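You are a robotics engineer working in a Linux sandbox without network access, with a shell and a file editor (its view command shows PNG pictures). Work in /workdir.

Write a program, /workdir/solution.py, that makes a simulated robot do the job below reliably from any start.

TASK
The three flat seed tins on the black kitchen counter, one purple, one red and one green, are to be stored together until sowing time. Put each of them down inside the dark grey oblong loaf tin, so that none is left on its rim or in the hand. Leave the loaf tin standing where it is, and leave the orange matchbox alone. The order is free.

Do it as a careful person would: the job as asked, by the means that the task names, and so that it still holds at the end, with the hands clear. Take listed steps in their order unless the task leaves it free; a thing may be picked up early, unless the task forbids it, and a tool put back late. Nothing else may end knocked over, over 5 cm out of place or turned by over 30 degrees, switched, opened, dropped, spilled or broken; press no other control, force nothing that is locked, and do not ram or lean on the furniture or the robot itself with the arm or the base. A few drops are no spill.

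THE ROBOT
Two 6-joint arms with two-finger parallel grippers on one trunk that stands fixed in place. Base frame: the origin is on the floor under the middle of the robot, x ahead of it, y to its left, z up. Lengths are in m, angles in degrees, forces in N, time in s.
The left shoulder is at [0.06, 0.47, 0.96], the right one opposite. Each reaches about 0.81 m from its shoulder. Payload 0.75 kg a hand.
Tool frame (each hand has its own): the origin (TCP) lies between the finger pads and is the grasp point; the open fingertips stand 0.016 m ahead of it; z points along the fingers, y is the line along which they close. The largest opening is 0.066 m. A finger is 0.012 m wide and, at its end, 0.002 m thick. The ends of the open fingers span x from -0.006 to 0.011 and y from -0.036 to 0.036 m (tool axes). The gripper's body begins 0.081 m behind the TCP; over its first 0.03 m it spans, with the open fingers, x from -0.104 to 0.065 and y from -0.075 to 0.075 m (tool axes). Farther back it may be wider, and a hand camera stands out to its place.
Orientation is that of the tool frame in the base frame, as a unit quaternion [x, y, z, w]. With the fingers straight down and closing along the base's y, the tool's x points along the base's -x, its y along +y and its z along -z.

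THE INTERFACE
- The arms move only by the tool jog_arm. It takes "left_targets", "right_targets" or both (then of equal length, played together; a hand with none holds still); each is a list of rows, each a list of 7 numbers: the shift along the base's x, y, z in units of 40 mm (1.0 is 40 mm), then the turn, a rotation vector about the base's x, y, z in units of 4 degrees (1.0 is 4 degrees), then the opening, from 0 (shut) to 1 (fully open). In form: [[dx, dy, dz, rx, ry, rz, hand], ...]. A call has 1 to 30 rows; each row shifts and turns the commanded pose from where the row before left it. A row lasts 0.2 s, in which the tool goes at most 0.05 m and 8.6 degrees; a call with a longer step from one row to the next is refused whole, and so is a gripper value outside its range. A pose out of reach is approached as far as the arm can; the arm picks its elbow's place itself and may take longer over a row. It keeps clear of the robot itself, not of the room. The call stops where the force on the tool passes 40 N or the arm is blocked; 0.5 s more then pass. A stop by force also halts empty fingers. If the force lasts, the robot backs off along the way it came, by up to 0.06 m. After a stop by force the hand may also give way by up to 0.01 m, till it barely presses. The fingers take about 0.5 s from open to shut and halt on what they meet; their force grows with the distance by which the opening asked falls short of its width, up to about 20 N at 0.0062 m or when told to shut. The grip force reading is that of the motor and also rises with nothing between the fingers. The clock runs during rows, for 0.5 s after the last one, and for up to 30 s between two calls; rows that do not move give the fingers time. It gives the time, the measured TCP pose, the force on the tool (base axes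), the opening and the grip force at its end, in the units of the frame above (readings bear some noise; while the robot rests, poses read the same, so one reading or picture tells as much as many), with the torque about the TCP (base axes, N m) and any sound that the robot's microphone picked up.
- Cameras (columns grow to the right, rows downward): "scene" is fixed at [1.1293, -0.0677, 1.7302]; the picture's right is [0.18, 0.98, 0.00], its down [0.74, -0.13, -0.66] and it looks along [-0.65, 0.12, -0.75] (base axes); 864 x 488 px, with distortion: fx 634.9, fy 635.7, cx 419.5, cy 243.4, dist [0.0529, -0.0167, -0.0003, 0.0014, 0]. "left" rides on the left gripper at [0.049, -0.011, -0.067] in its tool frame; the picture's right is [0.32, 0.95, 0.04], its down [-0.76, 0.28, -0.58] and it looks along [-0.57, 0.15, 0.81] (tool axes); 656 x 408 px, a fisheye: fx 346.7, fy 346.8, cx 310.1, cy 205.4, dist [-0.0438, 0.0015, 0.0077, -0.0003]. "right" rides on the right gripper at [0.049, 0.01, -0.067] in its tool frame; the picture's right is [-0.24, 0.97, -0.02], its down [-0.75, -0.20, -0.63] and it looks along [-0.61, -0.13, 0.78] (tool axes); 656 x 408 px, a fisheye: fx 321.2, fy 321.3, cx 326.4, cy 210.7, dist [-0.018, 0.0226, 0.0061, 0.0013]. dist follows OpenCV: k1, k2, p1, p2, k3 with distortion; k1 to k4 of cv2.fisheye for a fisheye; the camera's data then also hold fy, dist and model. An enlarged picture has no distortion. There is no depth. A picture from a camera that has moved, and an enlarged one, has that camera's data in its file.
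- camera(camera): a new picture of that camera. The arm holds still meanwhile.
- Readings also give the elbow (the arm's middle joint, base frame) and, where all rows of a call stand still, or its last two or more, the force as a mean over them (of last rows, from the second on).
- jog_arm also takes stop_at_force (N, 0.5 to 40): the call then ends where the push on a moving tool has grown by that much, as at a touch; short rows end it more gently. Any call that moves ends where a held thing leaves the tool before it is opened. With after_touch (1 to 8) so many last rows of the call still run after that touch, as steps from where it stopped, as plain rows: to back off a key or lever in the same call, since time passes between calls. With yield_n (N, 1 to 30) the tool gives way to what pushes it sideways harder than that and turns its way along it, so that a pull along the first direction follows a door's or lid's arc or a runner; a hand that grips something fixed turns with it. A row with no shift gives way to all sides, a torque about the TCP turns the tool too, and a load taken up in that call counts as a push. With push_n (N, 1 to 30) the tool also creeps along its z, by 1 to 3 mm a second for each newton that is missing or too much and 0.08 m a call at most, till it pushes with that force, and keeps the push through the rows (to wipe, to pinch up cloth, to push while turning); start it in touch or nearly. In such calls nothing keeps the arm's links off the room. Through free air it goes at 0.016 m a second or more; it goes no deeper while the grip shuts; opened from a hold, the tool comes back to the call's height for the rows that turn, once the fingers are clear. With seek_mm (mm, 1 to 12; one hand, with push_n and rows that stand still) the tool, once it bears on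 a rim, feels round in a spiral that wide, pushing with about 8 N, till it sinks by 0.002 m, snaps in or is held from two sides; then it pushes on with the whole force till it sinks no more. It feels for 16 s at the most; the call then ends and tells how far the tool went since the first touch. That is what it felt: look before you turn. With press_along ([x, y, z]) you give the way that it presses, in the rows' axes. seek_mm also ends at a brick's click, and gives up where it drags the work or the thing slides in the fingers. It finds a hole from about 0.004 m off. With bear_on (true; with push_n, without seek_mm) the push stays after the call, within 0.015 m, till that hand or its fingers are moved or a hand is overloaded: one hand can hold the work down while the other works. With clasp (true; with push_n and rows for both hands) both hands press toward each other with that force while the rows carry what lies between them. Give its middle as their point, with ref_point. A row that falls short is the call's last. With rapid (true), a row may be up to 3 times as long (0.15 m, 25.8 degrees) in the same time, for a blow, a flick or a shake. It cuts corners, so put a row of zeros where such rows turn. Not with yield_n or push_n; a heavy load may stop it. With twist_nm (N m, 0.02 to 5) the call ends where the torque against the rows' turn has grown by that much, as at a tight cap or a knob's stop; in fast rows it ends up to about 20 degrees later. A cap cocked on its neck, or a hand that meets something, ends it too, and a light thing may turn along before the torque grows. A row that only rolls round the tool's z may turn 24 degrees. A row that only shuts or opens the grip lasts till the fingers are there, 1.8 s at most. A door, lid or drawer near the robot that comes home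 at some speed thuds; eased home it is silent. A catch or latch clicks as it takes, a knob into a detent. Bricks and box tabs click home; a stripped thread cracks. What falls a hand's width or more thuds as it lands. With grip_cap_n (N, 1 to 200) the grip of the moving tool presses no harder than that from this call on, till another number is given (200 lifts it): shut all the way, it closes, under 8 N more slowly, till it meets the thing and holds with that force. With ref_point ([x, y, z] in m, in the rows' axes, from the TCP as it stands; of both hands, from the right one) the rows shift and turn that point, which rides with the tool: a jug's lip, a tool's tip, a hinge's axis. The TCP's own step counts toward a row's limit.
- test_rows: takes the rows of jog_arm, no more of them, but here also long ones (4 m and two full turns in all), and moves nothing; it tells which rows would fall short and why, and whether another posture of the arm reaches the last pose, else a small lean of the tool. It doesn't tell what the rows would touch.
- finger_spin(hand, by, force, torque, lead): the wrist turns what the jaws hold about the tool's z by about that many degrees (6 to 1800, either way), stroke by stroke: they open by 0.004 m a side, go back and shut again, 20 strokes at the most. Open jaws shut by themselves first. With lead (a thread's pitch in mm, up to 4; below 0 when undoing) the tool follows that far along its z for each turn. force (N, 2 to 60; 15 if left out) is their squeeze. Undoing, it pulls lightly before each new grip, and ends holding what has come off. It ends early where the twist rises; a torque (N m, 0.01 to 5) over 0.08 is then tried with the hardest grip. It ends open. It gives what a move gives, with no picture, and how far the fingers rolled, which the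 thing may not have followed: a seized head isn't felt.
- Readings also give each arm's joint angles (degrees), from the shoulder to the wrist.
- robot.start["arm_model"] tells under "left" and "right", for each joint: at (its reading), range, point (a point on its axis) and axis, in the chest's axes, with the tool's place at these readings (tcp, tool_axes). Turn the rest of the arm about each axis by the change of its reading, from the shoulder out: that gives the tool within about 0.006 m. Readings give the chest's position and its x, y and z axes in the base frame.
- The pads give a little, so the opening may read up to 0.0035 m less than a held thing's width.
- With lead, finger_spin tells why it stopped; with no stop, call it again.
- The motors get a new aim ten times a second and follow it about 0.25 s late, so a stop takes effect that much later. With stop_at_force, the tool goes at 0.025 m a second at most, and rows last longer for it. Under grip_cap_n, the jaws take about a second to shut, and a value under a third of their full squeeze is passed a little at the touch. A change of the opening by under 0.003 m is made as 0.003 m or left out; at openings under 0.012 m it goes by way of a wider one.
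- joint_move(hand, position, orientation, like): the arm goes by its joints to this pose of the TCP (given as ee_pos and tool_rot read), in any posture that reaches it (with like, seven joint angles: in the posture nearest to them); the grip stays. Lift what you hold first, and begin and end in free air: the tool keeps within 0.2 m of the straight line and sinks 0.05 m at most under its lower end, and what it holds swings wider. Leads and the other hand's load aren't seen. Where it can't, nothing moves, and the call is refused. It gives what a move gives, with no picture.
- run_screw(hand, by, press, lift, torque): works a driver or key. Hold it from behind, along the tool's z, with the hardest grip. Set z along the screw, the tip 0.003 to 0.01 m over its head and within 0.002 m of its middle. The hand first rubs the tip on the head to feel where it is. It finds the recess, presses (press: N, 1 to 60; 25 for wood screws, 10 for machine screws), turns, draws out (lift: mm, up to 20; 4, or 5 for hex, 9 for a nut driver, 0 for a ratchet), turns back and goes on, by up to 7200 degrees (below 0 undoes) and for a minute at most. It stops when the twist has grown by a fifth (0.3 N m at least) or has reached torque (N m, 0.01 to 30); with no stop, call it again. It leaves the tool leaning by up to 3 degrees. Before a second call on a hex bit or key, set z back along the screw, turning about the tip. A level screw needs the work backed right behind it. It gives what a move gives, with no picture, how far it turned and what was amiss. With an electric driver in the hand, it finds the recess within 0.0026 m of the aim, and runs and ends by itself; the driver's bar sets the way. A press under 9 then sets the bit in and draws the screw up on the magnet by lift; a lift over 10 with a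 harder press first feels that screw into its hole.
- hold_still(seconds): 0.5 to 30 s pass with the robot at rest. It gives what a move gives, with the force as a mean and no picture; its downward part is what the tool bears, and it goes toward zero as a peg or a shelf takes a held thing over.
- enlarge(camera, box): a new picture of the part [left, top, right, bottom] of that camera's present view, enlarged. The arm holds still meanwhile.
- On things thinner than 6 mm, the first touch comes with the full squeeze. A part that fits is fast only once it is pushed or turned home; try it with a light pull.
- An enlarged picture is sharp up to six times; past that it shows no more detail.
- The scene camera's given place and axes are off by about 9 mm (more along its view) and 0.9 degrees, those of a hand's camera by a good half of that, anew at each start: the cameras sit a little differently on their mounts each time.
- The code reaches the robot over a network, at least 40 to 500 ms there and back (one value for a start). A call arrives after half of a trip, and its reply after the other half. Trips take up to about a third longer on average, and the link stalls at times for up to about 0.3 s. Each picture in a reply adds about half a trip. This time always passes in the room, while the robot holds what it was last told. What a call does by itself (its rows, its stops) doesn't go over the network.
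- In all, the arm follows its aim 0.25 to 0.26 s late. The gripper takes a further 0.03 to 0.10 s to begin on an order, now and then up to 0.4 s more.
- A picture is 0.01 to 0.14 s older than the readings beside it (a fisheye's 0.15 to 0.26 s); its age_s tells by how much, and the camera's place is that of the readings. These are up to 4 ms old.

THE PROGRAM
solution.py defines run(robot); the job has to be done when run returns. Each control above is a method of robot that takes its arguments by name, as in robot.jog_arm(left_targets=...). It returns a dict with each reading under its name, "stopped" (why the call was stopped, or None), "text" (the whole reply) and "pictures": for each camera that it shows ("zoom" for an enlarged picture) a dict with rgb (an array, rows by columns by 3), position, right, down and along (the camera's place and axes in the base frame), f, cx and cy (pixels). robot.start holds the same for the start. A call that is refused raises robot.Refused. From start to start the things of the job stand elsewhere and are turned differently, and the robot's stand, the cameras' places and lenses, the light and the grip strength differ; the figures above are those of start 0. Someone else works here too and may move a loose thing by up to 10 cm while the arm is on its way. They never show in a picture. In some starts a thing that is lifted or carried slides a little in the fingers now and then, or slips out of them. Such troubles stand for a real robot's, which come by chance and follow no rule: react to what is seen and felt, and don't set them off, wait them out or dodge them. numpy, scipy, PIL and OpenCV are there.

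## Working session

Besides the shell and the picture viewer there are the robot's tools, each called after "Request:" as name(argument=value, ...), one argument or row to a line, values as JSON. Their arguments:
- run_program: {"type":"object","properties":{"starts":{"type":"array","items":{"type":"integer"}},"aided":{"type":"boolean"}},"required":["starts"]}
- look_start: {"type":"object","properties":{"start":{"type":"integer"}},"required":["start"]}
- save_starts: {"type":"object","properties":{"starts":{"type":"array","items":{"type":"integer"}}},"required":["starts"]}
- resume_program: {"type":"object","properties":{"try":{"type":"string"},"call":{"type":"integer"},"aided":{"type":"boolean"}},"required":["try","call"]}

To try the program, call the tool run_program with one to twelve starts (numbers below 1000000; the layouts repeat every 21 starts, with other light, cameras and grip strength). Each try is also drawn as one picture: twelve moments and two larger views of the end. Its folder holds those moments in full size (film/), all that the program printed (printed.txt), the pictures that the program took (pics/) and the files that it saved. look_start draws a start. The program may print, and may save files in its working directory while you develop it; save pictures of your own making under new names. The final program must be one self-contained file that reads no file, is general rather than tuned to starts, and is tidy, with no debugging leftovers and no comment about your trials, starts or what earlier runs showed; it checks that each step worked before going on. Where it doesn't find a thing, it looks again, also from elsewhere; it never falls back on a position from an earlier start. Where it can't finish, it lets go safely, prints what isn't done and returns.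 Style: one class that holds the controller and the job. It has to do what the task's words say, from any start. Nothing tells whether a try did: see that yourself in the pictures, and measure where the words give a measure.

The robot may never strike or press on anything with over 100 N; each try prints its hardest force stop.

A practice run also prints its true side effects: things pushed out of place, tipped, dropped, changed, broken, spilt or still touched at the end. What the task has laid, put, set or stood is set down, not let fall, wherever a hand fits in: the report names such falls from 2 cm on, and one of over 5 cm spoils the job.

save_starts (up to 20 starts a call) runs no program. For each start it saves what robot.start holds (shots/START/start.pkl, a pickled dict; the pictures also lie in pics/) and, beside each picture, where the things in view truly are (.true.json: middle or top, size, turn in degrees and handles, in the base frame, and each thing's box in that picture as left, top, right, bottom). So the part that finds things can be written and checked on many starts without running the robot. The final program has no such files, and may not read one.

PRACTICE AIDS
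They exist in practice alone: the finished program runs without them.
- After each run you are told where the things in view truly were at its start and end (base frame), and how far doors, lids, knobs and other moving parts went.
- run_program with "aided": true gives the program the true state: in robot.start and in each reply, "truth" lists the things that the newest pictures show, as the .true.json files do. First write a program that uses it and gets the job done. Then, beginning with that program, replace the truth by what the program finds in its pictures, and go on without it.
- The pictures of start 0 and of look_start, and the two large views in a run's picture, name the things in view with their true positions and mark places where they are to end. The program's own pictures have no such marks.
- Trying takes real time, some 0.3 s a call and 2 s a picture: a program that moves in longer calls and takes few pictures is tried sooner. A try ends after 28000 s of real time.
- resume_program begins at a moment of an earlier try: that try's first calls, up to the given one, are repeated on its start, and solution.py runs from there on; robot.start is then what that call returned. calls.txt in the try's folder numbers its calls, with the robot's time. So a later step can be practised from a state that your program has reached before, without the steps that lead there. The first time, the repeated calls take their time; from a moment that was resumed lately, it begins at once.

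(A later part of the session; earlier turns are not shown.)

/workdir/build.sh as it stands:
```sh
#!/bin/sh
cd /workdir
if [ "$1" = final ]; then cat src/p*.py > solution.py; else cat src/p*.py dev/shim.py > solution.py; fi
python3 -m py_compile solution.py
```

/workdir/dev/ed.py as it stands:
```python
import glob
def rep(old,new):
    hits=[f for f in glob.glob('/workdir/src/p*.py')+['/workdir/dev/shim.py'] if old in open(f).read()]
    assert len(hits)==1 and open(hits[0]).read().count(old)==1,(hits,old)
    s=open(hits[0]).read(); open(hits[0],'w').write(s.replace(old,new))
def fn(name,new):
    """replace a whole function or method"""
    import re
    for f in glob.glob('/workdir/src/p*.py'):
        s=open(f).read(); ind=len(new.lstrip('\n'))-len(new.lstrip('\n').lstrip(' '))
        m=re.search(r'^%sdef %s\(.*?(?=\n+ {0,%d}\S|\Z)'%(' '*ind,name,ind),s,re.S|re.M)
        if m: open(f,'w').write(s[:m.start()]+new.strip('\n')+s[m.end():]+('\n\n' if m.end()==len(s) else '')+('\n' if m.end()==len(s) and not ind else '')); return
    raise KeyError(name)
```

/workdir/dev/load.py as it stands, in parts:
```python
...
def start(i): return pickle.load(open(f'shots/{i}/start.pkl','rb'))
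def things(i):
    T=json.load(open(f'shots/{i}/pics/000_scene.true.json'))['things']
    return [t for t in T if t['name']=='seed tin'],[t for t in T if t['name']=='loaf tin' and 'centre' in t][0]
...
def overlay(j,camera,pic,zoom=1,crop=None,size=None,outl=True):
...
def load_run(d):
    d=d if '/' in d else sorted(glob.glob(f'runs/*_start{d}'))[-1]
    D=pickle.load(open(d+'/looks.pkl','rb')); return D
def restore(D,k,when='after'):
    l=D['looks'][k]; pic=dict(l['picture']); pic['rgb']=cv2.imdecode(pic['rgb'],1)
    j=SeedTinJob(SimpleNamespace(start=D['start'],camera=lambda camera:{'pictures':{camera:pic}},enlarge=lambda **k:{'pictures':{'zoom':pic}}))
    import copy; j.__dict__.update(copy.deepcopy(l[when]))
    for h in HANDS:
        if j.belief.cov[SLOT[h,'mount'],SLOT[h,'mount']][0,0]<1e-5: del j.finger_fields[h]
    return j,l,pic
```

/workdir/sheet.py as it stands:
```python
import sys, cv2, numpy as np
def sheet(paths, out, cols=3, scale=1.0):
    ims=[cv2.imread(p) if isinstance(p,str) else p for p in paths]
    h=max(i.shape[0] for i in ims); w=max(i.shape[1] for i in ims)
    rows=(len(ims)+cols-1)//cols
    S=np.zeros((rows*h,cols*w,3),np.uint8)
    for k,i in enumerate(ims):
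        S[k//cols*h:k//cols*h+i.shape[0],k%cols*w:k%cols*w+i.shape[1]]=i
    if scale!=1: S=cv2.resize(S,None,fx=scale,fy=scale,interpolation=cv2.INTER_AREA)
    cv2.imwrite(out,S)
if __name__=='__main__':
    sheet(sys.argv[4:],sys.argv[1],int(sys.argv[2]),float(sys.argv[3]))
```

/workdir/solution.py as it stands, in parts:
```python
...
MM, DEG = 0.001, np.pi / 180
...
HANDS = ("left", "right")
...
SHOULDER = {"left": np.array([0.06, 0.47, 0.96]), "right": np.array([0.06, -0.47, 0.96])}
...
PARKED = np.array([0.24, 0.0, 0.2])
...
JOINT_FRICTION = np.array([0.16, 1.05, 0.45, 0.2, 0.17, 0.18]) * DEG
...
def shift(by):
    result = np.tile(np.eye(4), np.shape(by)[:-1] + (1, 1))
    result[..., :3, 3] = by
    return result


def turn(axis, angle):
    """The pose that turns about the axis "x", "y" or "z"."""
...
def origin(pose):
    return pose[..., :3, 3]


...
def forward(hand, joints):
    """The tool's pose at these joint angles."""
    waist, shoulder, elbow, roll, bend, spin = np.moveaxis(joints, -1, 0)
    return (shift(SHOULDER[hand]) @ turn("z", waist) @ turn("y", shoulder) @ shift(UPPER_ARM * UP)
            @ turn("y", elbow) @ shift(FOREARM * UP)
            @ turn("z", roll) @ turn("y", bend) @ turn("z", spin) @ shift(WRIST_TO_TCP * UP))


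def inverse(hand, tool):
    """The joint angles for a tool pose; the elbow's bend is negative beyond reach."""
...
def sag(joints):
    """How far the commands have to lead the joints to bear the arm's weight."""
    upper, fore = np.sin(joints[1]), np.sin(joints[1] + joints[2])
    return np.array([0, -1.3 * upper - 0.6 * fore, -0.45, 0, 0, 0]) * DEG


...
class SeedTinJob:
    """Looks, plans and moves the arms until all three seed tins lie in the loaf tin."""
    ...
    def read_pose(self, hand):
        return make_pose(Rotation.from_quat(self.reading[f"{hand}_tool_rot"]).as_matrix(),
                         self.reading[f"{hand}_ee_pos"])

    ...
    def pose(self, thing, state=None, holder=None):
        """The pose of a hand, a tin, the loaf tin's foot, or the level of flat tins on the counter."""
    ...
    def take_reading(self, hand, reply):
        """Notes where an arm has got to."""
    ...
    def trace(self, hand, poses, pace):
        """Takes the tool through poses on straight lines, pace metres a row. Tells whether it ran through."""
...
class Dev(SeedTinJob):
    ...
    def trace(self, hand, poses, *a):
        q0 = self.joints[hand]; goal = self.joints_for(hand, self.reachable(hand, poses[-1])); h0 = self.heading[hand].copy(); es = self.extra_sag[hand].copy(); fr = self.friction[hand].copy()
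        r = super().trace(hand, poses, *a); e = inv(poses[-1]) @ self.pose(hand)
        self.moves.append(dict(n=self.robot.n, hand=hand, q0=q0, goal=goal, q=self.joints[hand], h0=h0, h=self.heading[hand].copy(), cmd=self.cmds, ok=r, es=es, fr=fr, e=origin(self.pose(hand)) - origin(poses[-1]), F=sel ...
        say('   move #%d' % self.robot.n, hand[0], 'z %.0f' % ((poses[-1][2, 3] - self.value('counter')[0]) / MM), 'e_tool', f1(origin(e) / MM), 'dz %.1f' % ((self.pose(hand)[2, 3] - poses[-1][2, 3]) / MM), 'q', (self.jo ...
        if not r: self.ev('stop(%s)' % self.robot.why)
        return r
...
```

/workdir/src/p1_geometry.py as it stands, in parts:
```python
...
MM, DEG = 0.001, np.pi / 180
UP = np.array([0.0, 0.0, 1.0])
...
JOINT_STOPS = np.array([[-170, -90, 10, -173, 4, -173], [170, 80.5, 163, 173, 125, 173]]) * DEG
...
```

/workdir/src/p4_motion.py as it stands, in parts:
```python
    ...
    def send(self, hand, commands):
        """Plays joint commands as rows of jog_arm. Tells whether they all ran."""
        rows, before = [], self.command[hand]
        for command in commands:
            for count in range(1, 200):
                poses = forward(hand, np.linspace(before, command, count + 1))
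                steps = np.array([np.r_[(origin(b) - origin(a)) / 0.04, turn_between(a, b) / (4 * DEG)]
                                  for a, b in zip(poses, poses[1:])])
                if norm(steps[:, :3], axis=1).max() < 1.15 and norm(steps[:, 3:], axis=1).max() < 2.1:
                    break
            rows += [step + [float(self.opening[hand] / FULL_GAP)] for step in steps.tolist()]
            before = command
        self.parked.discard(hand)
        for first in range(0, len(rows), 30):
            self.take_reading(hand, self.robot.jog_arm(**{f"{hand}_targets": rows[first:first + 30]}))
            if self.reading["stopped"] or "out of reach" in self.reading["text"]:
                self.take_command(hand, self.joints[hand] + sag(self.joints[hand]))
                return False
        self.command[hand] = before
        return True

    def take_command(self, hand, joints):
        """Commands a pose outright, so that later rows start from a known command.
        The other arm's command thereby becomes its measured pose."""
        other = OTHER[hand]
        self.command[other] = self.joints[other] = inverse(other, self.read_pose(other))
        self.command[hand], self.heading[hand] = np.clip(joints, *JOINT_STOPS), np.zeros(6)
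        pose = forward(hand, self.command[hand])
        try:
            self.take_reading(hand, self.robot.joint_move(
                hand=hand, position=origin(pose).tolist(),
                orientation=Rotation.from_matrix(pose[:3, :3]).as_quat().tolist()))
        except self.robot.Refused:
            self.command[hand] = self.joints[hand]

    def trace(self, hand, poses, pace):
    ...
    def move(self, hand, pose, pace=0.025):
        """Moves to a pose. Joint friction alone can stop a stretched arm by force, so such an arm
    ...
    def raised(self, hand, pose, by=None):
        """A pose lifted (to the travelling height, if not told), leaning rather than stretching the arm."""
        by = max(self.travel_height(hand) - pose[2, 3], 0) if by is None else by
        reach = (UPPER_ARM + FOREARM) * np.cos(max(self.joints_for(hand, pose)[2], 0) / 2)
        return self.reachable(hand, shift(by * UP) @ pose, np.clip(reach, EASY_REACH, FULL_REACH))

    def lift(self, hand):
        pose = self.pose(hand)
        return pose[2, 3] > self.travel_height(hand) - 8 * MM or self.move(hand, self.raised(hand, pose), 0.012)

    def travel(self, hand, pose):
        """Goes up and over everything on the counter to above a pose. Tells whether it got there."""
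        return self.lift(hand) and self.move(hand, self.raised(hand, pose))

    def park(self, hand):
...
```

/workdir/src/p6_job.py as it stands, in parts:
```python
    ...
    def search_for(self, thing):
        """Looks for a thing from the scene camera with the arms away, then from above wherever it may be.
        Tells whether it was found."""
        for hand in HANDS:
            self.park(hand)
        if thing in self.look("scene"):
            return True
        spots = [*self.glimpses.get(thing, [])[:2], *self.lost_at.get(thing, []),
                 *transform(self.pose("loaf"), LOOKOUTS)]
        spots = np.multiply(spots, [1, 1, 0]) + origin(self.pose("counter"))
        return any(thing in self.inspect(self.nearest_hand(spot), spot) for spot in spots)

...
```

```bash
cd /workdir && cat > dev/exp_cmd.py <<'EOF'

np.set_printoptions(precision=1, suppress=True, linewidth=250)
def run(robot):
    j = SeedTinJob(robot)
    def jm(h, pose):
        j.command[h] = inverse(h, pose); j.heading[h] = np.zeros(6)
        j.take_reading(h, robot.joint_move(hand=h, position=origin(pose).tolist(), orientation=Rotation.from_matrix(pose[:3, :3]).as_quat().tolist()))
        print(' jm', h, 'read-target', (origin(j.read_pose(h)) - origin(pose)) / MM, [l for l in j.reading['text'].split('\n') if ':' not in l or 'command' in l])
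    def P(h, d=(0, 0, 0)): return shift(SHOULDER[h] + PARKED + d) @ turn('y', np.pi)
    def probe(h, tag):
        out = []
        for d in ((0.06, 0, -0.02), (0.15, 0.03, -0.08), (0.1, -0.05, -0.04), (0, 0, 0)):
            j.extra_sag[h] *= 0
            j.trace(h, [P(h, d)], 0.025); q = j.joints[h]
            out.append((origin(forward(h, q + sag(q) + JOINT_FRICTION * j.heading[h])) - origin(forward(h, j.command[h]))) / MM)
        print(tag, h, *out)
    def stop(h):
        r = robot.jog_arm(**{h + '_targets': [[0, 0, .2, 0, 0, 0, 1]] * 3 + [[0, 0, -.2, 0, 0, 0, 1]] * 3}, stop_at_force=0.5); j.take_reading(h, r); print(' stop', r['stopped'])
    L, R = HANDS
    jm(L, P(L)); jm(R, P(R)); probe(L, 'fresh')
    print(' left read-cmd', (origin(j.read_pose(L)) - origin(forward(L, j.command[L]))) / MM)
    stop(R); print(' left read-cmd', (origin(j.read_pose(L)) - origin(forward(L, j.command[L]))) / MM); probe(L, 'after other stop')
    jm(L, P(L)); probe(L, 'after small jm')
    jm(L, P(L, (0, 0, .04))); probe(L, 'after large jm')
    jm(L, P(L)); jm(L, P(L)); probe(L, 'after repeated jm')
    jm(L, P(L, (0, 0, .04))); j.trace(L, [P(L, (0.25, 0, -0.1))], .025); j.trace(L, [P(L, (0.25, 0, -0.05))], .025)
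    print(' left read-cmd', (origin(j.read_pose(L)) - origin(forward(L, j.command[L]))) / MM)
    jm(R, P(R, (0, 0, .03))); print(' left read-cmd', (origin(j.read_pose(L)) - origin(forward(L, j.command[L]))) / MM); probe(L, 'after other jm, far')
    jm(L, P(L, (0, 0, .04))); jm(L, P(L)); jm(R, P(R)); probe(L, 'after other jm, parked')
    jm(L, P(L, (0, 0, .04))); jm(L, P(L)); stop(R); jm(R, P(R)); probe(L, 'after stop + other jm, parked')
EOF
cat src/p*.py dev/exp_cmd.py > solution.py
```

```text
(no output)
```

Request:
run_program(
  starts=[75],
  aided=true,
)

```text
start 75: the program ran to its end; ended at 93 s after 50 calls; force stops 0; side effects: none; picture: runs/022_start75/film.png
truly, at the start (base frame, m): seed tin middle [0.396, -0.284, 0.918], turned -172.0 degrees; loaf tin top [0.515, -0.041, 0.913], turned -180.0 degrees; seed tin middle [0.558, -0.157, 0.918], turned -103.0 degrees; seed tin middle [0.493, 0.082, 0.918], turned 159.0 degrees; loaf tin middle [0.515, -0.041, 0.945], turned -180.0 degrees; mug middle [0.566, 0.654, 0.953], turned 141.0 degrees
truly, at the end (base frame, m): seed tin middle [0.396, -0.284, 0.918], turned -172.0 degrees; loaf tin top [0.515, -0.041, 0.913], turned -180.0 degrees; seed tin middle [0.558, -0.157, 0.918], turned -103.0 degrees; seed tin middle [0.493, 0.082, 0.918], turned 159.0 degrees; mug middle [0.566, 0.654, 0.953], turned 141.0 degrees
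truly, parts that move: soap dispenser pump slides from 0 (shut) to 13 (open) mm: -0 at the start, -0 to -0 on the way, -0 at the end
 jm left read-target [ 4.2 -0.3 -4.5] []
 jm right read-target [ 3.8  1.6 -4.5] []
fresh left [ 2.1  1.  -1.3] [ 0.2 -0.6 -1.1] [-0.   0.7 -0.6] [1.2 0.1 0.3]
 left read-cmd [ 6.8  0.1 -5.5]
 stop stopped in row 2 (right hand): the force on the tool changed by as much as was asked; the commanded pose now lies on the row's line, as far along as the tool got
 left read-cmd [ 6.9  0.5 -5.6]
after other stop left [ 7.4  0.6 -3.5] [ 6.4 -0.4 -3.5] [ 6.3  0.6 -2.2] [ 5.3  0.4 -1.2]
 jm left read-target [ 1.2  0.2 -3.6] []
after small jm left [ 2.1 -0.1 -2. ] [ 0.8 -0.4 -1.4] [ 0.4  0.  -1.4] [-0.5 -0.1  0.3]
 jm left read-target [-0.4  0.1 -3.8] []
after large jm left [ 1.1 -0.5 -2. ] [ 0.5 -0.1 -0.1] [-0.3  0.8  0.1] [-0.3 -0.8  1.4]
 jm left read-target [-1.5 -0.1 -3.3] []
 jm left read-target [-1.4 -0.1 -3.4] []
after repeated jm left [ 1.   0.7 -1.9] [ 0.5 -0.2 -1.6] [0.3 2.1 0.1] [-0.3 -0.1  0.4]
 jm left read-target [-0.5 -0.1 -4.2] []
 left read-cmd [ 1.5 -2.  -6.5]
 jm right read-target [-1.1  0.6 -4.3] []
 left read-cmd [ 1.6 -2.  -6.4]
after other jm, far left [0.3 1.3 1.3] [ 0.7  0.7 -1.2] [0.6 0.3 1. ] [ 0.6 -0.3  2.1]
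 jm left read-target [-0.4 -0.4 -4.4] []
 jm left read-target [ 4.3 -0.2 -4.2] []
 jm right read-target [ 4.3  0.4 -4.4] []
after other jm, parked left [ 0.8 -0.4 -2. ] [-0.1 -1.3 -0.8] [-0.5 -0.  -0.8] [-0.6 -2.2  0.7]
 jm left read-target [-0.9 -0.4 -3.9] []
 jm left read-target [ 4.1 -0.3 -4.3] []
 stop stopped in row 1 (right hand): the force on the tool changed by as much as was asked; the commanded pose now lies on the row's line, as far along as the tool got
 jm right read-target [ 3.7  0.2 -5. ] []
after stop + other jm, parked left [ 4.1  1.4 -3. ] [ 4.1  1.2 -3.3] [ 4.4  0.5 -2.1] [ 2.8 -0.2  0. ]
```

```bash
cd /workdir && cat > solution.py <<'EOF'
def run(robot):
    print(robot.start['stopped']); print(robot.start['text'])
    r = robot.jog_arm(right_targets=[[0,0,0,0,0,0,0.93]]*2); print(r['stopped']); print(r['text'])
EOF
```

```text
(no output)
```

Request:
resume_program(
  try="020_start75",
  call=34,
  aided=true,
)

```text
start 75: the program ran to its end; ended at 66 s after 1 calls; force stops 2, the hardest at 40 N; side effects: none; picture: runs/023_start75/film.png
truly, at the start (base frame, m): seed tin middle [0.396, -0.284, 0.918], turned -172.0 degrees; loaf tin top [0.515, -0.041, 0.913], turned -180.0 degrees; seed tin middle [0.558, -0.157, 0.918], turned -103.0 degrees; seed tin middle [0.493, 0.082, 0.918], turned 159.0 degrees; loaf tin middle [0.515, -0.041, 0.945], turned -180.0 degrees; mug middle [0.566, 0.654, 0.953], turned 141.0 degrees
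truly, at the end (base frame, m): seed tin middle [0.56, -0.037, 0.922], turned -1.0 degrees; loaf tin top [0.515, -0.041, 0.913], turned -180.0 degrees; seed tin middle [0.558, -0.157, 0.918], turned -103.0 degrees; seed tin middle [0.493, 0.082, 0.918], turned 159.0 degrees; loaf tin middle [0.515, -0.041, 0.945], turned -180.0 degrees; matchbox middle [0.664, 0.11, 0.923], turned 90.0 degrees; mug middle [0.566, 0.654, 0.953], turned 141.0 degrees
truly, parts that move: peninsula second drawer slides from 0 (shut) to 410 (open) mm: 43.2 at the start, 43.2 to 43.2 on the way, 43.2 at the end
None
clock: 64.1
left_ee_pos: [0.3045, 0.4698, 1.155]
left_tool_rot: [-0.001, 1.0, 0.001, -0.011]
left_wrist_force: [9.4, -0.9, 6.3]
left_moment: [0.1, -0.18, 0.01]
left_finger_gap: 0.0661
left_finger_force: 0.1
left_joint angles: [0.1, -18.1, 0.0, 90.5, -0.1, 109.0, 0.1]
left_elbow: [0.0231, 0.4701, 1.264]
right_ee_pos: [0.5577, -0.0441, 1.0349]
right_tool_rot: [0.667, 0.674, 0.298, -0.112]
right_wrist_force: [20.9, 14.5, 3.5]
right_moment: [-0.24, 0.16, 0.08]
right_finger_gap: 0.0619
right_finger_force: 0.0
right_joint angles: [35.2, 45.6, 0.0, 31.5, 19.0, 70.9, 123.5]
right_elbow: [0.2689, -0.323, 1.127]
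right joints allow a turn about the tool's z of: [50.0, -290.0]
chest position: [0.0, 0.0002, 0.9601]
chest axes: [[1.0, 0.0, 0.0], [0.0, 1.0, 0.0], [0.0, 0.0, 1.0]]
stops so far: 2, the hardest at 40 N
None
clock: 65.8
left_ee_pos: [0.3049, 0.4698, 1.1549]
left_tool_rot: [-0.001, 1.0, 0.001, -0.01]
left_wrist_force: [-1.8, -0.5, -2.7]
left_mean force: [-1.51, -0.95, -2.35]
left_moment: [0.06, -0.35, 0.04]
left_finger_gap: 0.0661
left_finger_force: 0.0
left_joint angles: [0.1, -18.2, 0.0, 90.5, -0.1, 108.9, 0.1]
left_elbow: [0.0231, 0.4701, 1.264]
right_ee_pos: [0.5578, -0.0438, 1.0363]
right_tool_rot: [0.667, 0.673, 0.3, -0.112]
right_wrist_force: [-5.1, -2.8, -1.6]
right_mean force: [-5.23, -2.74, -2.01]
right_moment: [-0.12, -0.12, -0.07]
right_finger_gap: 0.0619
right_finger_force: 0.0
right_joint angles: [35.2, 45.4, 0.0, 31.7, 19.1, 70.6, 123.4]
right_elbow: [0.2688, -0.3229, 1.1281]
right joints allow a turn about the tool's z of: [50.0, -290.0]
chest position: [0.0, 0.0002, 0.9601]
chest axes: [[1.0, 0.0, 0.0], [0.0, 1.0, 0.0], [0.0, 0.0, 1.0]]
stops so far: 2, the hardest at 40 N
```

Request:
resume_program(
  try="020_start75",
  call=35,
  aided=true,
)

```text
start 75: the program ran to its end; ended at 68 s after 1 calls; force stops 0; side effects: none; picture: runs/024_start75/film.png
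truly, at the start (base frame, m): seed tin middle [0.396, -0.284, 0.918], turned -172.0 degrees; loaf tin top [0.515, -0.041, 0.913], turned -180.0 degrees; seed tin middle [0.558, -0.157, 0.918], turned -103.0 degrees; seed tin middle [0.493, 0.082, 0.918], turned 159.0 degrees; loaf tin middle [0.515, -0.041, 0.945], turned -180.0 degrees; mug middle [0.566, 0.654, 0.953], turned 141.0 degrees
truly, at the end (base frame, m): seed tin middle [0.56, -0.037, 0.922], turned -1.0 degrees; loaf tin top [0.515, -0.041, 0.913], turned -180.0 degrees; seed tin middle [0.558, -0.157, 0.918], turned -103.0 degrees; seed tin middle [0.493, 0.082, 0.918], turned 159.0 degrees; loaf tin middle [0.515, -0.041, 0.945], turned -180.0 degrees; matchbox middle [0.664, 0.11, 0.923], turned 90.0 degrees; mug middle [0.566, 0.654, 0.953], turned 141.0 degrees
None
clock: 66.8
left_ee_pos: [0.3049, 0.4698, 1.1549]
left_tool_rot: [-0.001, 1.0, 0.001, -0.01]
left_wrist_force: [-0.7, -1.6, -2.2]
left_moment: [0.08, -0.37, 0.02]
left_finger_gap: 0.0661
left_finger_force: 0.1
left_joint angles: [0.1, -18.2, 0.0, 90.5, -0.1, 108.9, 0.1]
left_elbow: [0.0231, 0.4701, 1.264]
right_ee_pos: [0.55, -0.0623, 1.0138]
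right_tool_rot: [0.749, 0.582, 0.316, -0.016]
right_wrist_force: [25.1, 19.6, 5.8]
right_moment: [-0.21, 0.38, 0.03]
right_finger_gap: 0.0657
right_finger_force: 0.0
right_joint angles: [39.5, 34.1, 0.0, 56.2, 0.9, 52.8, 143.4]
right_elbow: [0.2279, -0.332, 1.175]
right joints allow a turn about the tool's z of: [30.0, -320.0]
chest position: [0.0, 0.0002, 0.9601]
chest axes: [[1.0, 0.0, 0.0], [0.0, 1.0, 0.0], [0.0, 0.0, 1.0]]
stops so far: 2, the hardest at 40 N
None
clock: 68.1
left_ee_pos: [0.3049, 0.4698, 1.1549]
left_tool_rot: [-0.001, 1.0, 0.001, -0.01]
left_wrist_force: [-0.9, -1.1, -3.0]
left_mean force: [-1.54, -0.8, -2.53]
left_moment: [0.04, -0.35, 0.03]
left_finger_gap: 0.0661
left_finger_force: 0.0
left_joint angles: [0.1, -18.2, 0.0, 90.5, -0.1, 108.9, 0.1]
left_elbow: [0.0231, 0.4701, 1.264]
right_ee_pos: [0.5493, -0.0629, 1.0147]
right_tool_rot: [0.749, 0.582, 0.317, -0.015]
right_wrist_force: [16.6, 12.3, 2.3]
right_mean force: [20.78, 16.24, 4.35]
right_moment: [-0.25, 0.35, 0.05]
right_finger_gap: 0.0619
right_finger_force: 0.1
right_joint angles: [39.5, 33.8, 0.0, 56.6, 0.8, 52.7, 143.5]
right_elbow: [0.2268, -0.3322, 1.176]
right joints allow a turn about the tool's z of: [30.0, -320.0]
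chest position: [0.0, 0.0002, 0.9601]
chest axes: [[1.0, 0.0, 0.0], [0.0, 1.0, 0.0], [0.0, 0.0, 1.0]]
stops so far: 2, the hardest at 40 N
```

```bash
cd /workdir && cat > dev/t_off3.py <<'EOF'
exec(open('dev/load.py').read())
np.set_printoptions(precision=0,suppress=True,linewidth=220)
for d in sorted(sum([glob.glob(g) for g in sys.argv[1:]],[])):
    try: D=load_run(d)
    except Exception: continue
    for h in HANDS:
        M=[m for m in D.get('moves',[]) if m['hand']==h and m['ok']]
        O=np.array([(origin(forward(h,m['q']+sag(m['q'])+JOINT_FRICTION*m['h']))-origin(forward(h,m['cmd'][-1])))/MM for m in M])
        if len(O)<8: continue
        S=np.array([np.median(O[i:i+6],0) for i in range(len(O)-5)]); k=norm(S*[1.5,1.5,1],axis=1)
        if k.max()>7: i=np.argmax(k>7); print(d,h,'from',M[i+2]['n'],S[k.argmax()],'n',(k>7).sum(),'stops',[(m['n'],m['hand'][0]) for m in D['moves'] if not m['ok']])
EOF
python3 dev/t_off3.py 'runs/01[6-9]*' 'runs/020*'
```

```text
runs/016_start11 right from 55 [ 2. -0. 25.] n 7 stops [(82, 'r'), (84, 'r'), (86, 'r'), (102, 'r'), (104, 'r')]
runs/016_start17 right from 63 [  2.   1. -20.] n 30 stops [(60, 'r'), (62, 'r')]
runs/016_start18 left from 25 [-1. -2. 12.] n 5 stops [(33, 'l'), (35, 'l'), (37, 'l')]
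runs/016_start18 right from 65 [3. 1. 5.] n 2 stops [(33, 'l'), (35, 'l'), (37, 'l')]
runs/016_start4 left from 26 [-1. -3. 11.] n 4 stops []
runs/018_start40 left from 153 [  3.  -2. -25.] n 9 stops [(85, 'l'), (87, 'l'), (149, 'l'), (151, 'l')]
runs/019_start60 right from 65 [ 4. -1. -6.] n 3 stops [(29, 'l'), (31, 'l'), (33, 'l'), (35, 'l')]
runs/020_start75 right from 34 [  3.   1. -19.] n 76 stops [(30, 'r'), (33, 'r')]
```

```bash
cd /workdir && python3 - <<'EOF'
s=open('dev/exp_cmd.py').read()
s=s[:s.index("    jm(L, P(L)); jm(R, P(R)); probe(L, 'fresh')")]
s=s.replace("        print(' jm', h,","        0 and print(' jm', h,").replace("; print(' stop', r['stopped'])","; assert r['stopped']")
s+='''    jm(R, P(R)); F = np.array([0.2, 0, -0.04])
    for dz, roll in ((0, 0), (.3, 0), (1, 0), (2, 0), (4, 0), (8, 0), (0, .3), (0, 1), (0, 2), (0, 4)):
        jm(L, P(L)); jm(L, P(L, F)); stop(R); jm(R, P(R))
        jm(L, P(L, F + dz * MM * UP) @ turn('z', roll * DEG)); probe(L, f'dz {dz} roll {roll}')
'''
open('dev/exp_cmd2.py','w').write(s)
EOF
cat src/p*.py dev/exp_cmd2.py > solution.py
```

```text
(no output)
```

Request:
run_program(
  starts=[62],
  aided=true,
)

```text
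start 62: the program ran to its end; ended at 158 s after 91 calls; force stops 0; side effects: none; picture: runs/025_start62/film.png
truly, at the start (base frame, m): seed tin middle [0.412, -0.388, 0.917], turned 28.0 degrees; loaf tin top [0.544, -0.241, 0.911], turned 174.0 degrees; seed tin middle [0.635, -0.393, 0.917], turned 124.0 degrees; seed tin middle [0.559, -0.094, 0.917], turned 15.0 degrees; loaf tin middle [0.544, -0.241, 0.943], turned 174.0 degrees
truly, at the end (base frame, m): seed tin middle [0.412, -0.388, 0.917], turned 28.0 degrees; loaf tin top [0.544, -0.241, 0.911], turned 174.0 degrees; seed tin middle [0.635, -0.393, 0.917], turned 124.0 degrees; seed tin middle [0.559, -0.094, 0.917], turned 15.0 degrees; loaf tin middle [0.544, -0.241, 0.943], turned 174.0 degrees
truly, parts that move: soap dispenser pump slides from 0 (shut) to 13 (open) mm: -0 at the start, -0 to -0 on the way, -0 at the end
dz 0 roll 0 left [ 0.3 -0.4  0.7] [ 1.2 -1.2 -0. ] [-0.   0.6  0.6] [-0.5  1.2  0.3]
dz 0.3 roll 0 left [-1.5 -0.3 -0. ] [ 0.1 -0.2 -0.9] [-1.  -0.8  0.4] [-0.5 -0.2  1.3]
dz 1 roll 0 left [0.5 0.2 0.8] [ 0.3 -0.5 -0.1] [-0.5  0.1  0.2] [-0.2 -0.7  1.4]
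dz 2 roll 0 left [-0.3 -1.6 -0.8] [ 0.3  0.3 -1.9] [1.7 1.1 2.3] [0.5 1.2 1.2]
dz 4 roll 0 left [-0.9 -0.2  1. ] [ 0.1 -0.7 -0.3] [0.  1.5 1.4] [0.6 0.2 1.2]
dz 8 roll 0 left [-0.6 -0.5  1.4] [ 1.   0.7 -1.2] [-1.3  0.3  1. ] [-1.4  0.3  0.5]
dz 0 roll 0.3 left [0.7 0.1 1.4] [-0.  -0.5 -0.9] [-0.5  0.3  0.5] [ 0.2 -1.   0.5]
dz 0 roll 1 left [-0.7 -0.5  0.3] [ 0.9 -0.2  0.1] [-1.7  0.4  0.8] [0.  0.1 0.3]
dz 0 roll 2 left [0.4 0.1 2.5] [ 0.9 -0.3  0.2] [-0.4  0.6  1.2] [ 0.1 -0.1  0.3]
dz 0 roll 4 left [-1.4  0.2  1.7] [-0.2 -1.1  0.5] [-0.5  0.5  0.1] [-0.1 -0.3 -0.4]
```

```bash
cd /workdir && cat > dev/t_off4.py <<'EOF'
exec(open('dev/load.py').read())
np.set_printoptions(precision=0,suppress=True,linewidth=220)
R=[]
for d in sorted(sum([glob.glob(g) for g in sys.argv[1:]],[])):
    try: D=load_run(d)
    except Exception: continue
    for h in HANDS:
        M=[m for m in D.get('moves',[]) if m['hand']==h]
        O=np.array([(origin(forward(h,m['q']+sag(m['q'])+JOINT_FRICTION*m['h']))-origin(forward(h,m['cmd'][-1])))/MM for m in M])
        for i,m in enumerate(M[:-2]):
            if m['ok'] and M[i+1]['ok'] and M[i+2]['ok'] and norm(O[i])<9:
                g=(origin(forward(h,m['cmd'][-1]))-origin(forward(h,m['q'])))/MM
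                R.append((norm(g),d[5:],h[0],m['n'],g,O[i],O[i+1],O[i+2],i and not M[i-1]['ok'],norm(g+0)))
R.sort(key=lambda r:-r[0])
for r in R[:22]: print('%.1f'%r[0],*r[1:-1])
print()
for r in R:
    if min(norm(r[6]),norm(r[7]))>11: print('%.1f'%r[0],*r[1:-1])
print(len(R),[(t,sum(r[0]>t for r in R)) for t in (25,30,33,35,37)])
EOF
python3 dev/t_off4.py 'runs/01[6-9]*' 'runs/02[01]*'
```

```text
48.3 016_start9 r 28 [-2. -2. 48.] [ 1. -1. -4.] [ 0.  0. -3.] [ -0.  -1. -11.] False
48.1 016_start18 l 38 [-3.  2. 48.] [ 0.  0. -3.] [-2. -1. -2.] [-1. -0.  1.] True
47.6 019_start60 r 92 [-5. -2. 47.] [ 5. -1. -6.] [ 2.  1. -7.] [ 2.  0. -1.] False
47.4 016_start9 r 29 [-2. -4. 47.] [ 0.  0. -3.] [ -0.  -1. -11.] [-0.  1. -2.] False
46.5 018_start28 l 102 [-5.  3. 46.] [ 2. -0. -6.] [ 3.  0. -8.] [ 3.  4. -1.] False
46.2 016_start0 r 27 [-3. -3. 46.] [ 1.  0. -5.] [1. 0. 2.] [ 0. -0. -5.] False
46.2 017_start38 r 116 [-3. -4. 46.] [ 1.  1. -8.] [ 1.  1. -1.] [ 2. -0. -1.] False
46.2 020_start46 r 58 [-3. -1. 46.] [-0.  0. -5.] [ 1.  0. -2.] [-0.  0.  3.] False
45.4 016_start18 r 74 [-7. -3. 45.] [ 3.  3. -2.] [ 3.  1. -6.] [ 3.  1. -4.] False
45.4 016_start4 l 33 [-2.  4. 45.] [-2. -3. -1.] [-3. -2.  3.] [-1. -0. -5.] False
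45.3 019_start51 l 166 [-4.  4. 45.] [ 0. -3. -3.] [ 3.  2. -8.] [ 1. -1. -1.] False
44.6 016_start18 r 73 [-5. -5. 44.] [ 1.  5. -1.] [ 3.  3. -2.] [ 3.  1. -6.] False
44.6 017_start25 r 58 [-3. -1. 44.] [ 0. -0. -3.] [ 2. -1. -2.] [ 0. -0. -4.] False
44.4 016_start11 r 105 [-3. -2. 44.] [ 2. -1. -2.] [ 1.  0. -3.] [-1.  1.  2.] True
44.4 016_start6 r 32 [-2. -3. 44.] [ 1. -1. -1.] [-1. -1. -2.] [-0. -0.  2.] False
44.4 018_start40 l 152 [-4.  4. 44.] [-0. -2. -4.] [ 0. -1. -6.] [  3.  -3. -25.] True
43.7 016_start9 r 58 [-2. -4. 43.] [ 1.  1. -0.] [ 3. -1. -2.] [-2. -2.  2.] False
43.4 017_start21 r 115 [-1. -5. 43.] [ 0.  1. -6.] [0. 1. 2.] [ 1. -0.  4.] False
43.3 016_start11 r 65 [-3. -3. 43.] [-1.  3.  1.] [-2. -0. 14.] [-0.  1. -3.] False
43.3 017_start25 r 89 [-2. -5. 43.] [ 0.  2. -3.] [-1.  0.  3.] [-1.  1.  2.] False
43.3 020_start46 r 96 [-0. -3. 43.] [ 1.  0. -3.] [-1.  0. -3.] [-1.  1.  3.] False
43.2 019_start59 r 61 [-3. -4. 43.] [ 1.  2. -3.] [-0.  1. -3.] [ 1.  1. -2.] True

39.6 018_start40 l 153 [-4.  4. 39.] [ 0. -1. -6.] [  3.  -3. -25.] [  3.  -2. -18.] False
37.5 017_start39 l 29 [-3.  2. 37.] [0. 1. 1.] [  3.  -0. -21.] [  0.  -0. -12.] True
36.8 016_start17 r 63 [-3. -2. 37.] [ 1. -0.  2.] [  2.   1. -21.] [  2.   1. -15.] True
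36.3 020_start75 r 34 [-4. -1. 36.] [ 1. -1.  1.] [  4.   1. -20.] [  1.  -0. -17.] True
13.4 020_start75 r 169 [-6. -1. 12.] [ 7.  4. -1.] [  4.   2. -18.] [  5.   2. -16.] False
13.2 016_start6 r 27 [ 4. -1. 13.] [-1.  0.  3.] [-2.  3. 17.] [-3.  4. 20.] False
11.8 016_start13 r 57 [ 0.  1. 12.] [-0.  1.  4.] [-2.  3. 13.] [-3.  4. 16.] False
9.8 016_start11 r 55 [ 0. -1. 10.] [-2.  1. -1.] [ 0. -0. 17.] [ 1.  0. 23.] False
8.4 016_start9 r 23 [ 0. -0.  8.] [-1.  1.  1.] [-1.  3. 15.] [-0.  4. 19.] False
7.4 016_start18 r 68 [-4.  0.  6.] [2. 2. 3.] [ 6.  0. 17.] [ 7. -1. 23.] False
7.1 020_start75 r 102 [-1. -7. -0.] [3. 6. 5.] [  2.   1. -15.] [  2.   1. -15.] False
6.5 016_start4 l 28 [3. 5. 3.] [-1. -3.  8.] [-1. -1. 19.] [ 1. -0. 22.] False
5.4 021_start65 l 33 [ 4. -3.  3.] [-5.  1.  5.] [-4. -1. 12.] [-4. -0. 12.] False
3.9 021_start68 r 65 [ 2. -0.  3.] [-2.  0.  2.] [-3.  6.  9.] [-3.  7. 11.] False
2419 [(25, np.int64(478)), (30, np.int64(347)), (33, np.int64(235)), (35, np.int64(178)), (37, np.int64(132))]
```

```bash
cd /workdir && for r in 021_start75 021_start66 018_start40 017_start39 016_start17 019_start59 019_start60; do echo == $r; grep 'move #\|fingers\|!!' runs/$r/log.txt | grep -B2 -A3 'passed its limit' | sed -e 's/e_tool.*dz/dz/' -e 's/(.* hand): the force on the tool passed its limit at 40 N//' -e 's/(the readings are from after the stop)//' | cut -c1-150; done | head -120
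```

```text
== 021_start75
   move #42 r z 32 dz 0.4 q [ 36  63  23  17  69 125] F -31.2 -21.6 -7.4 gap 54.7 
   fingers #43 61.7 -> 61.9 0.1 tin 55.0 74.7 19.0
  !! 44 jog_arm stopped in row 4  ; the commanded pose is now the measured one []
   move #45 r z 119 dz -83.9 q [ 36  63  23  18  69 126] F -9.7 -7.1 -5.6 gap 61.9 STOPPED
  !! 46 jog_arm stopped in row 5  ; the commanded pose is now the measured one []
   move #47 r z 119 dz -68.8 q [ 36  61  24  18  69 126] F -3.6 -2.0 -4.0 gap 61.9 STOPPED
   move #48 r z 119 dz -2.3 q [ 36  56  21  17  69 128] F -4.1 -3.0 -9.8 gap 61.9 
   move #49 r z 120 dz -2.4 q [ 40  43  45   2  53 150] F 24.7 19.8 5.6 gap 65.7 
== 021_start66
   move #27 r z 30 dz -0.3 q [ 34  66  21   8  58 124] F -25.2 -15.7 -2.2 gap 55.8 
   fingers #28 62.8 -> 62.6 0.2 tin 55.2 75.5 18.4
  !! 29 jog_arm stopped in row 5  ; the commanded pose is now the measured one []
   move #30 r z 120 dz -78.1 q [ 34  65  21   7  58 124] F -18.7 -13.4 -5.1 gap 63.0 STOPPED
  !! 31 jog_arm stopped in row 5  ; the commanded pose is now the measured one []
   move #32 r z 120 dz -66.3 q [ 34  64  22   7  58 124] F 24.7 16.7 4.6 gap 63.0 STOPPED
   move #33 r z 120 dz -6.0 q [ 34  60  20   8  58 125] F -1.7 -1.6 -8.8 gap 63.0 
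  !! 34 jog_arm stopped in row 3  ; the commanded pose is now the measured one []
   move #35 r z 121 dz -1.3 q [ 34  58  24   7  56 126] F -13.6 -9.3 -8.3 gap 65.9 STOPPED
   move #36 r z 121 dz -3.8 q [ 36  51  38  -2  44 141] F 28.4 19.5 6.2 gap 65.9 
   move #39 r z 121 dz -0.5 q [ 24  43  46   4  56 155] F 23.1 10.6 2.5 gap 65.9 
--
   move #62 r z 17 dz 1.5 q [  29   63   25  -10   75 -150] F -29.8 -16.1 -4.7 gap 65.9 
   fingers #64 0.0 -> 55.1 33.1 tin 55.1 75.3 18.6
  !! 65 jog_arm stopped in row 4  ; the commanded pose is now the measured one []
   move #66 r z 145 dz -121.1 q [  29   62   25  -11   75 -150] F -21.1 -11.6 -7.3 gap 55.1 STOPPED
  !! 67 jog_arm stopped in row 5  ; the commanded pose is now the measured one []
   move #68 r z 145 dz -103.6 q [  29   61   25  -10   75 -151] F -16.4 -9.9 -6.9 gap 55.1 STOPPED
   move #69 r z 145 dz -1.6 q [  29   52   25  -11   74 -152] F 5.9 3.5 -5.0 gap 55.1 
   move #74 r z 145 dz -0.7 q [ 36  50  27  14  77 125] F -27.1 -19.2 -11.9 gap 55.1 
== 018_start40
   move #79 l z 94 dz 0.2 q [-54  60  21 -13  59  25] F -5.0 7.4 -0.1 gap 54.4 
   move #82 l z 60 dz 4.4 q [-54  63  21 -14  60  26] F -6.3 8.5 0.6 gap 54.4 
  !! 84 jog_arm stopped in row 5  ; the commanded pose is now the measured one []
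   move #85 l z 143 dz -63.9 q [-54  62  21 -14  60  26] F 3.4 -4.8 -1.5 gap 54.4 STOPPED
  !! 86 jog_arm stopped in row 5  ; the commanded pose is now the measured one []
   move #87 l z 143 dz -44.1 q [-54  60  22 -13  59  25] F 13.1 -18.6 6.6 gap 54.4 STOPPED
   move #88 l z 143 dz 0.7 q [-54  58  19 -14  59  24] F 17.0 -23.1 4.6 gap 54.4 
   move #89 l z 143 dz -0.4 q [-55  55  26 -10  54  23] F 22.0 -30.2 8.3 gap 54.4 
--
   move #143 l z 94 dz 2.9 q [-54  61  21 -14  60  26] F -6.3 7.8 -0.5 gap 54.4 
   move #146 l z 59 dz 1.5 q [-54  64  20 -15  61  26] F -3.6 5.0 2.3 gap 54.4 
  !! 148 jog_arm stopped in row 4  ; the commanded pose is now the measured one []
   move #149 l z 143 dz -78.3 q [-54  63  20 -14  61  26] F 13.8 -19.4 3.8 gap 54.4 STOPPED
  !! 150 jog_arm stopped in row 5  ; the commanded pose is now the measured one []
   move #151 l z 143 dz -63.0 q [-54  62  20 -14  61  26] F -14.1 18.2 -7.1 gap 54.4 STOPPED
   move #152 l z 143 dz -2.6 q [-54  59  18 -14  60  24] F 8.3 -10.5 -2.7 gap 54.4 
   move #153 l z 143 dz -2.7 q [-55  57  21  -7  58  22] F 22.8 -31.4 7.9 gap 54.4 
== 017_start39
   move #25 l z 33 dz -1.2 q [ -39   66   18   -9   67 -134] F -27.4 21.7 -3.6 gap 54.3 
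   fingers #26 61.3 -> 61.4 0.1 tin 54.1 73.6 17.5
  !! 27 jog_arm stopped in row 4  ; the commanded pose is now the measured one []
   move #28 l z 115 dz -78.9 q [ -39   65   18   -9   67 -134] F -2.5 1.8 -1.6 gap 61.4 STOPPED
   move #29 l z 115 dz 2.9 q [ -39   59   17   -9   67 -135] F 29.9 -22.1 7.9 gap 61.4 
   move #30 l z 121 dz -18.8 q [ -43   49   40    1   50 -136] F 24.6 -22.3 5.4 gap 65.9 
== 016_start17
   move #57 r z 31 dz 0.2 q [ 50  64  19   6  69 148] F -21.7 -27.8 -4.5 gap 55.7 
   fingers #58 62.7 -> 62.7 0.1 tin 56.5 77.0 18.7
  !! 59 jog_arm stopped in row 4  ; the commanded pose is now the measured one []
   move #60 r z 116 dz -79.4 q [ 50  64  20   6  69 148] F 10.6 12.1 4.7 gap 62.7 STOPPED
  !! 61 jog_arm stopped in row 5  ; the commanded pose is now the measured one []
   move #62 r z 116 dz -69.2 q [ 50  62  20   6  68 148] F 19.2 22.3 5.8 gap 62.7 STOPPED
   move #63 r z 116 dz 2.9 q [ 50  57  20   6  67 149] F 25.2 29.2 8.5 gap 62.7 
   move #64 r z 117 dz -21.5 q [ 52  46  43   2  55 157] F 20.9 23.6 5.1 gap 65.7 
== 019_start59
   move #57 r z 28 dz -0.8 q [ 51  63  24  -5  60 154] F 20.4 25.6 15.0 gap 55.6 
   fingers #58 62.6 -> 62.7 0.0 tin 56.5 77.1 18.4
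  !! 59 jog_arm stopped in row 6  ; the commanded pose is now the measured one []
   move #60 r z 115 dz -58.0 q [ 51  61  24  -5  60 154] F 5.0 4.6 0.8 gap 62.7 STOPPED
   move #61 r z 115 dz -2.6 q [ 51  57  21  -5  59 154] F -1.3 -2.3 -9.9 gap 62.7 
   move #62 r z 116 dz -2.5 q [ 50  46  43  -1  47 147] F 20.0 25.2 5.6 gap 65.8 
--
   move #100 r z 29 dz 4.8 q [ 50  61  25   8  63 145] F -18.2 -20.7 -1.1 gap 55.6 
   fingers #101 62.6 -> 62.7 0.0 tin 56.5 77.0 18.3
  !! 102 jog_arm stopped in row 4  ; the commanded pose is now the measured one []
   move #103 r z 115 dz -68.1 q [ 50  60  25   8  64 146] F -10.3 -13.1 -6.6 gap 62.7 STOPPED
   move #104 r z 115 dz -3.1 q [ 50  55  25   8  63 146] F -1.6 -2.6 -9.1 gap 62.7 
   move #105 r z 115 dz 0.2 q [ 52  44  44  -4  50 150] F 19.4 23.8 6.0 gap 65.8 
== 019_start60
   fingers #26 61.3 -> 61.2 0.1 tin 54.5 74.2 17.7
   move #27 l z 116 dz -5.5 q [ -40   62   15    4   57 -136] F 4.5 -3.4 -6.5 gap 61.3 
  !! 28 jog_arm stopped in row 3  ; the commanded pose is now the measured one []
   move #29 l z 128 dz -10.0 q [ -40   61   17    3   56 -135] F 4.3 -3.8 0.2 gap 66.0 STOPPED
  !! 30 jog_arm stopped in row 4  ; the commanded pose is now the measured one []
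   move #31 l z 128 dz -6.1 q [ -40   58   22    1   55 -133] F 11.6 -9.8 3.8 gap 66.0 STOPPED
  !! 32 jog_arm stopped in row 4  ; the commanded pose is now the measured one []
   move #33 l z 128 dz -7.0 q [ -40   57   23    0   55 -132] F -3.4 2.3 -3.3 gap 66.0 STOPPED
  !! 34 jog_arm stopped in row 4  ; the commanded pose is now the measured one []
   move #35 l z 128 dz -1.1 q [ -40   55   26   -2   54 -131] F -11.7 9.2 -7.1 gap 66.0 STOPPED
   move #36 l z 128 dz -1.6 q [ -40   51   33  -10   53 -125] F 27.9 -21.9 7.0 gap 66.0 
   move #39 l z 244 dz 1.2 q [  0 -10  80   1 109   2] F -0.1 -1.8 -10.5 gap 66.0 
```

```bash
cd /workdir && cat > /tmp/e3.py <<'EOF'
exec(open('/workdir/dev/ed.py').read())
fn('take_command','''
    def take_command(self, hand, joints):
        """Commands a pose outright. Rows only add to the robot's commanded pose, and a high force
        on either arm resets that for both."""
        joints = np.clip(joints, *JOINT_STOPS)
        pose = forward(hand, joints)
        try:
            self.take_reading(hand, self.robot.joint_move(
                hand=hand, position=origin(pose).tolist(), like=list(self.reading[f"{hand}_joint angles"]),
                orientation=Rotation.from_matrix(pose[:3, :3]).as_quat().tolist()))
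        except self.robot.Refused:
            return
        self.command[hand] = self.joints[hand] if self.reading["stopped"] else joints
''')
rep('''                self.take_command(hand, self.joints[hand] + sag(self.joints[hand]))
''','''                self.command[hand], self.heading[hand] = self.joints[hand], np.zeros(6)
                self.take_command(hand, self.joints[hand] + sag(self.joints[hand]))
''')
rep('''        return self.lift(hand) and self.move(hand, self.raised(hand, pose))
''','''        arrived = self.lift(hand) and self.move(hand, self.raised(hand, pose))
        if arrived:
            self.take_command(hand, self.command[hand])
        return arrived
''')
rep('''        for hand in HANDS:
            self.take_command(hand, inverse(hand, shift(SHOULDER[hand] + PARKED) @ turn("y", np.pi)))
            self.parked.add(hand)
''','''        self.park(*HANDS)
''')
rep('''                for hand in HANDS:
                    self.park(hand)
''','''                self.park(*HANDS)
''')
rep('''        for hand in HANDS:
            self.park(hand)
''','''        self.park(*HANDS)
''')
fn('park','''
    def park(self, *hands):
        for hand in hands:
            if hand not in self.parked and self.travel(hand, shift(SHOULDER[hand] + PARKED) @ turn("y", np.pi)):
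                self.parked.add(hand)
''')
EOF
python3 /tmp/e3.py && ./build.sh && python3 - <<'EOF'
exec(open('dev/load.py').read())
np.set_printoptions(precision=2)
s=start(0); print([k for k in s], type(s['left_joint angles']))
for i in range(21):
    p=start(i)['pictures']['scene']; T,lf=things(i); print(i,np.array(p['position']),np.array(p['along']),p['rgb'].shape,round(p['f']),np.array(lf['centre']), np.array(start(i)['right_ee_pos']),np.array(start(i)['left_ee_pos']))
for x,z in ((.24,.2),(.14,.2),(.12,.15),(.12,.1),(.1,.15)): print(x,z,inverse('left',shift(SHOULDER['left']+[x,0,z])@turn('y',np.pi))/DEG)
EOF
```

```text
['stopped', 'text', 'clock', 'left_ee_pos', 'left_tool_rot', 'left_wrist_force', 'left_moment', 'left_finger_gap', 'left_finger_force', 'left_joint angles', 'left_elbow', 'right_ee_pos', 'right_tool_rot', 'right_wrist_force', 'right_moment', 'right_finger_gap', 'right_finger_force', 'right_joint angles', 'right_elbow', 'chest position', 'chest axes', 'pictures', 'arm_model'] <class 'list'>
0 [ 1.13 -0.07  1.73] [-0.65  0.12 -0.75] (488, 864, 3) 635 [ 0.62 -0.07  0.94] [ 0.3  -0.19  1.17] [0.3  0.47 1.17]
1 [ 1.2  -0.35  1.66] [-0.73  0.24 -0.64] (488, 864, 3) 656 [ 0.55 -0.29  0.96] [ 0.28 -0.31  1.18] [0.3  0.47 1.18]
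2 [0.93 0.23 1.71] [-0.67 -0.1  -0.73] (488, 864, 3) 644 [0.46 0.01 0.95] [ 0.27 -0.11  1.17] [0.3  0.47 1.17]
3 [0.99 0.08 1.83] [-0.56 -0.03 -0.83] (488, 864, 3) 650 [ 0.58 -0.06  0.94] [ 0.28 -0.21  1.19] [0.3  0.47 1.18]
4 [ 1.36 -0.23  1.7 ] [-0.78  0.21 -0.59] (488, 864, 3) 644 [0.6  0.   0.94] [ 0.28 -0.09  1.16] [0.28 0.09 1.16]
5 [ 1.15 -0.02  1.59] [-0.77  0.12 -0.62] (488, 864, 3) 614 [ 0.57 -0.03  0.95] [ 0.3  -0.2   1.17] [0.3  0.47 1.17]
6 [ 0.91 -0.72  1.84] [-0.43  0.61 -0.67] (488, 864, 3) 644 [ 0.58 -0.02  0.95] [ 0.26 -0.12  1.17] [0.3  0.47 1.16]
7 [1.07 0.21 1.71] [-0.74 -0.16 -0.65] (488, 864, 3) 656 [ 0.49 -0.1   0.95] [ 0.31 -0.28  1.18] [0.3  0.47 1.18]
8 [0.98 0.06 1.85] [-0.59 -0.02 -0.81] (488, 864, 3) 656 [ 0.53 -0.15  0.95] [ 0.31 -0.28  1.17] [0.3  0.47 1.17]
9 [ 1.02 -0.34  1.6 ] [-0.65  0.39 -0.66] (488, 864, 3) 572 [ 0.62 -0.02  0.95] [ 0.3  -0.18  1.17] [0.3  0.47 1.16]
10 [ 0.84 -0.31  1.72] [-0.49  0.38 -0.78] (488, 864, 3) 535 [0.54 0.01 0.95] [ 0.26 -0.13  1.17] [0.3  0.47 1.17]
11 [ 1.   -0.28  1.55] [-0.7   0.35 -0.62] (488, 864, 3) 593 [0.56 0.08 0.95] [ 0.27 -0.11  1.17] [0.28 0.09 1.17]
12 [ 1.09 -0.18  1.57] [-0.77  0.22 -0.6 ] (488, 864, 3) 635 [ 0.52 -0.04  0.94] [ 0.25 -0.14  1.17] [0.3  0.47 1.16]
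13 [ 0.94 -0.07  1.65] [-0.65  0.09 -0.75] (488, 864, 3) 568 [0.54 0.06 0.94] [ 0.27 -0.1   1.16] [0.27 0.1  1.17]
14 [0.87 0.13 1.71] [-0.59 -0.14 -0.79] (488, 864, 3) 657 [0.5  0.02 0.95] [ 0.27 -0.11  1.17] [0.26 0.13 1.17]
15 [0.52 0.91 1.59] [-0.09 -0.73 -0.67] (488, 864, 3) 565 [0.57 0.38 0.96] [ 0.3  -0.47  1.16] [0.26 0.39 1.18]
16 [0.9  0.31 1.89] [-0.56 -0.31 -0.77] (488, 864, 3) 670 [ 0.55 -0.25  0.94] [ 0.29 -0.39  1.16] [0.3  0.47 1.16]
17 [ 1.36 -0.02  1.81] [-0.78 -0.07 -0.62] (488, 864, 3) 663 [0.51 0.06 0.95] [ 0.3  -0.47  1.16] [0.27 0.11 1.17]
18 [0.68 0.65 2.  ] [-0.22 -0.55 -0.81] (488, 864, 3) 644 [0.6  0.01 0.95] [ 0.26 -0.12  1.17] [0.27 0.11 1.17]
19 [1.03 0.36 1.63] [-0.75 -0.31 -0.59] (488, 864, 3) 644 [ 0.47 -0.1   0.95] [ 0.28 -0.22  1.17] [0.3  0.47 1.16]
20 [ 0.97 -0.49  1.77] [-0.52  0.36 -0.77] (488, 864, 3) 480 [ 0.54 -0.24  0.94] [ 0.27 -0.32  1.17] [0.3  0.47 1.16]
0.24 0.2 [  0.    -8.25  79.37   0.   108.88   0.  ]
0.14 0.2 [  0.   -25.78  91.3    0.   114.48   0.  ]
0.12 0.15 [  0.   -32.74 104.78   0.   107.95   0.  ]
0.12 0.1 [  0.  -35.1 115.6   0.   99.5   0. ]
0.1 0.15 [  0.   -36.41 106.21   0.   110.2    0.  ]
```

```bash
cd /workdir && python3 - <<'EOF'
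exec(open('dev/load.py').read())
D=load_run('runs/021_start64'); j,l,pic=restore(D,0); a=overlay(j,'scene',pic)
b=(255*(D['start']['pictures']['scene']['rgb'][...,::-1]/255)**.7).astype(np.uint8)
sheet([a,b],'pics/a.png',2,1)
EOF
```

```text
(no output)
```

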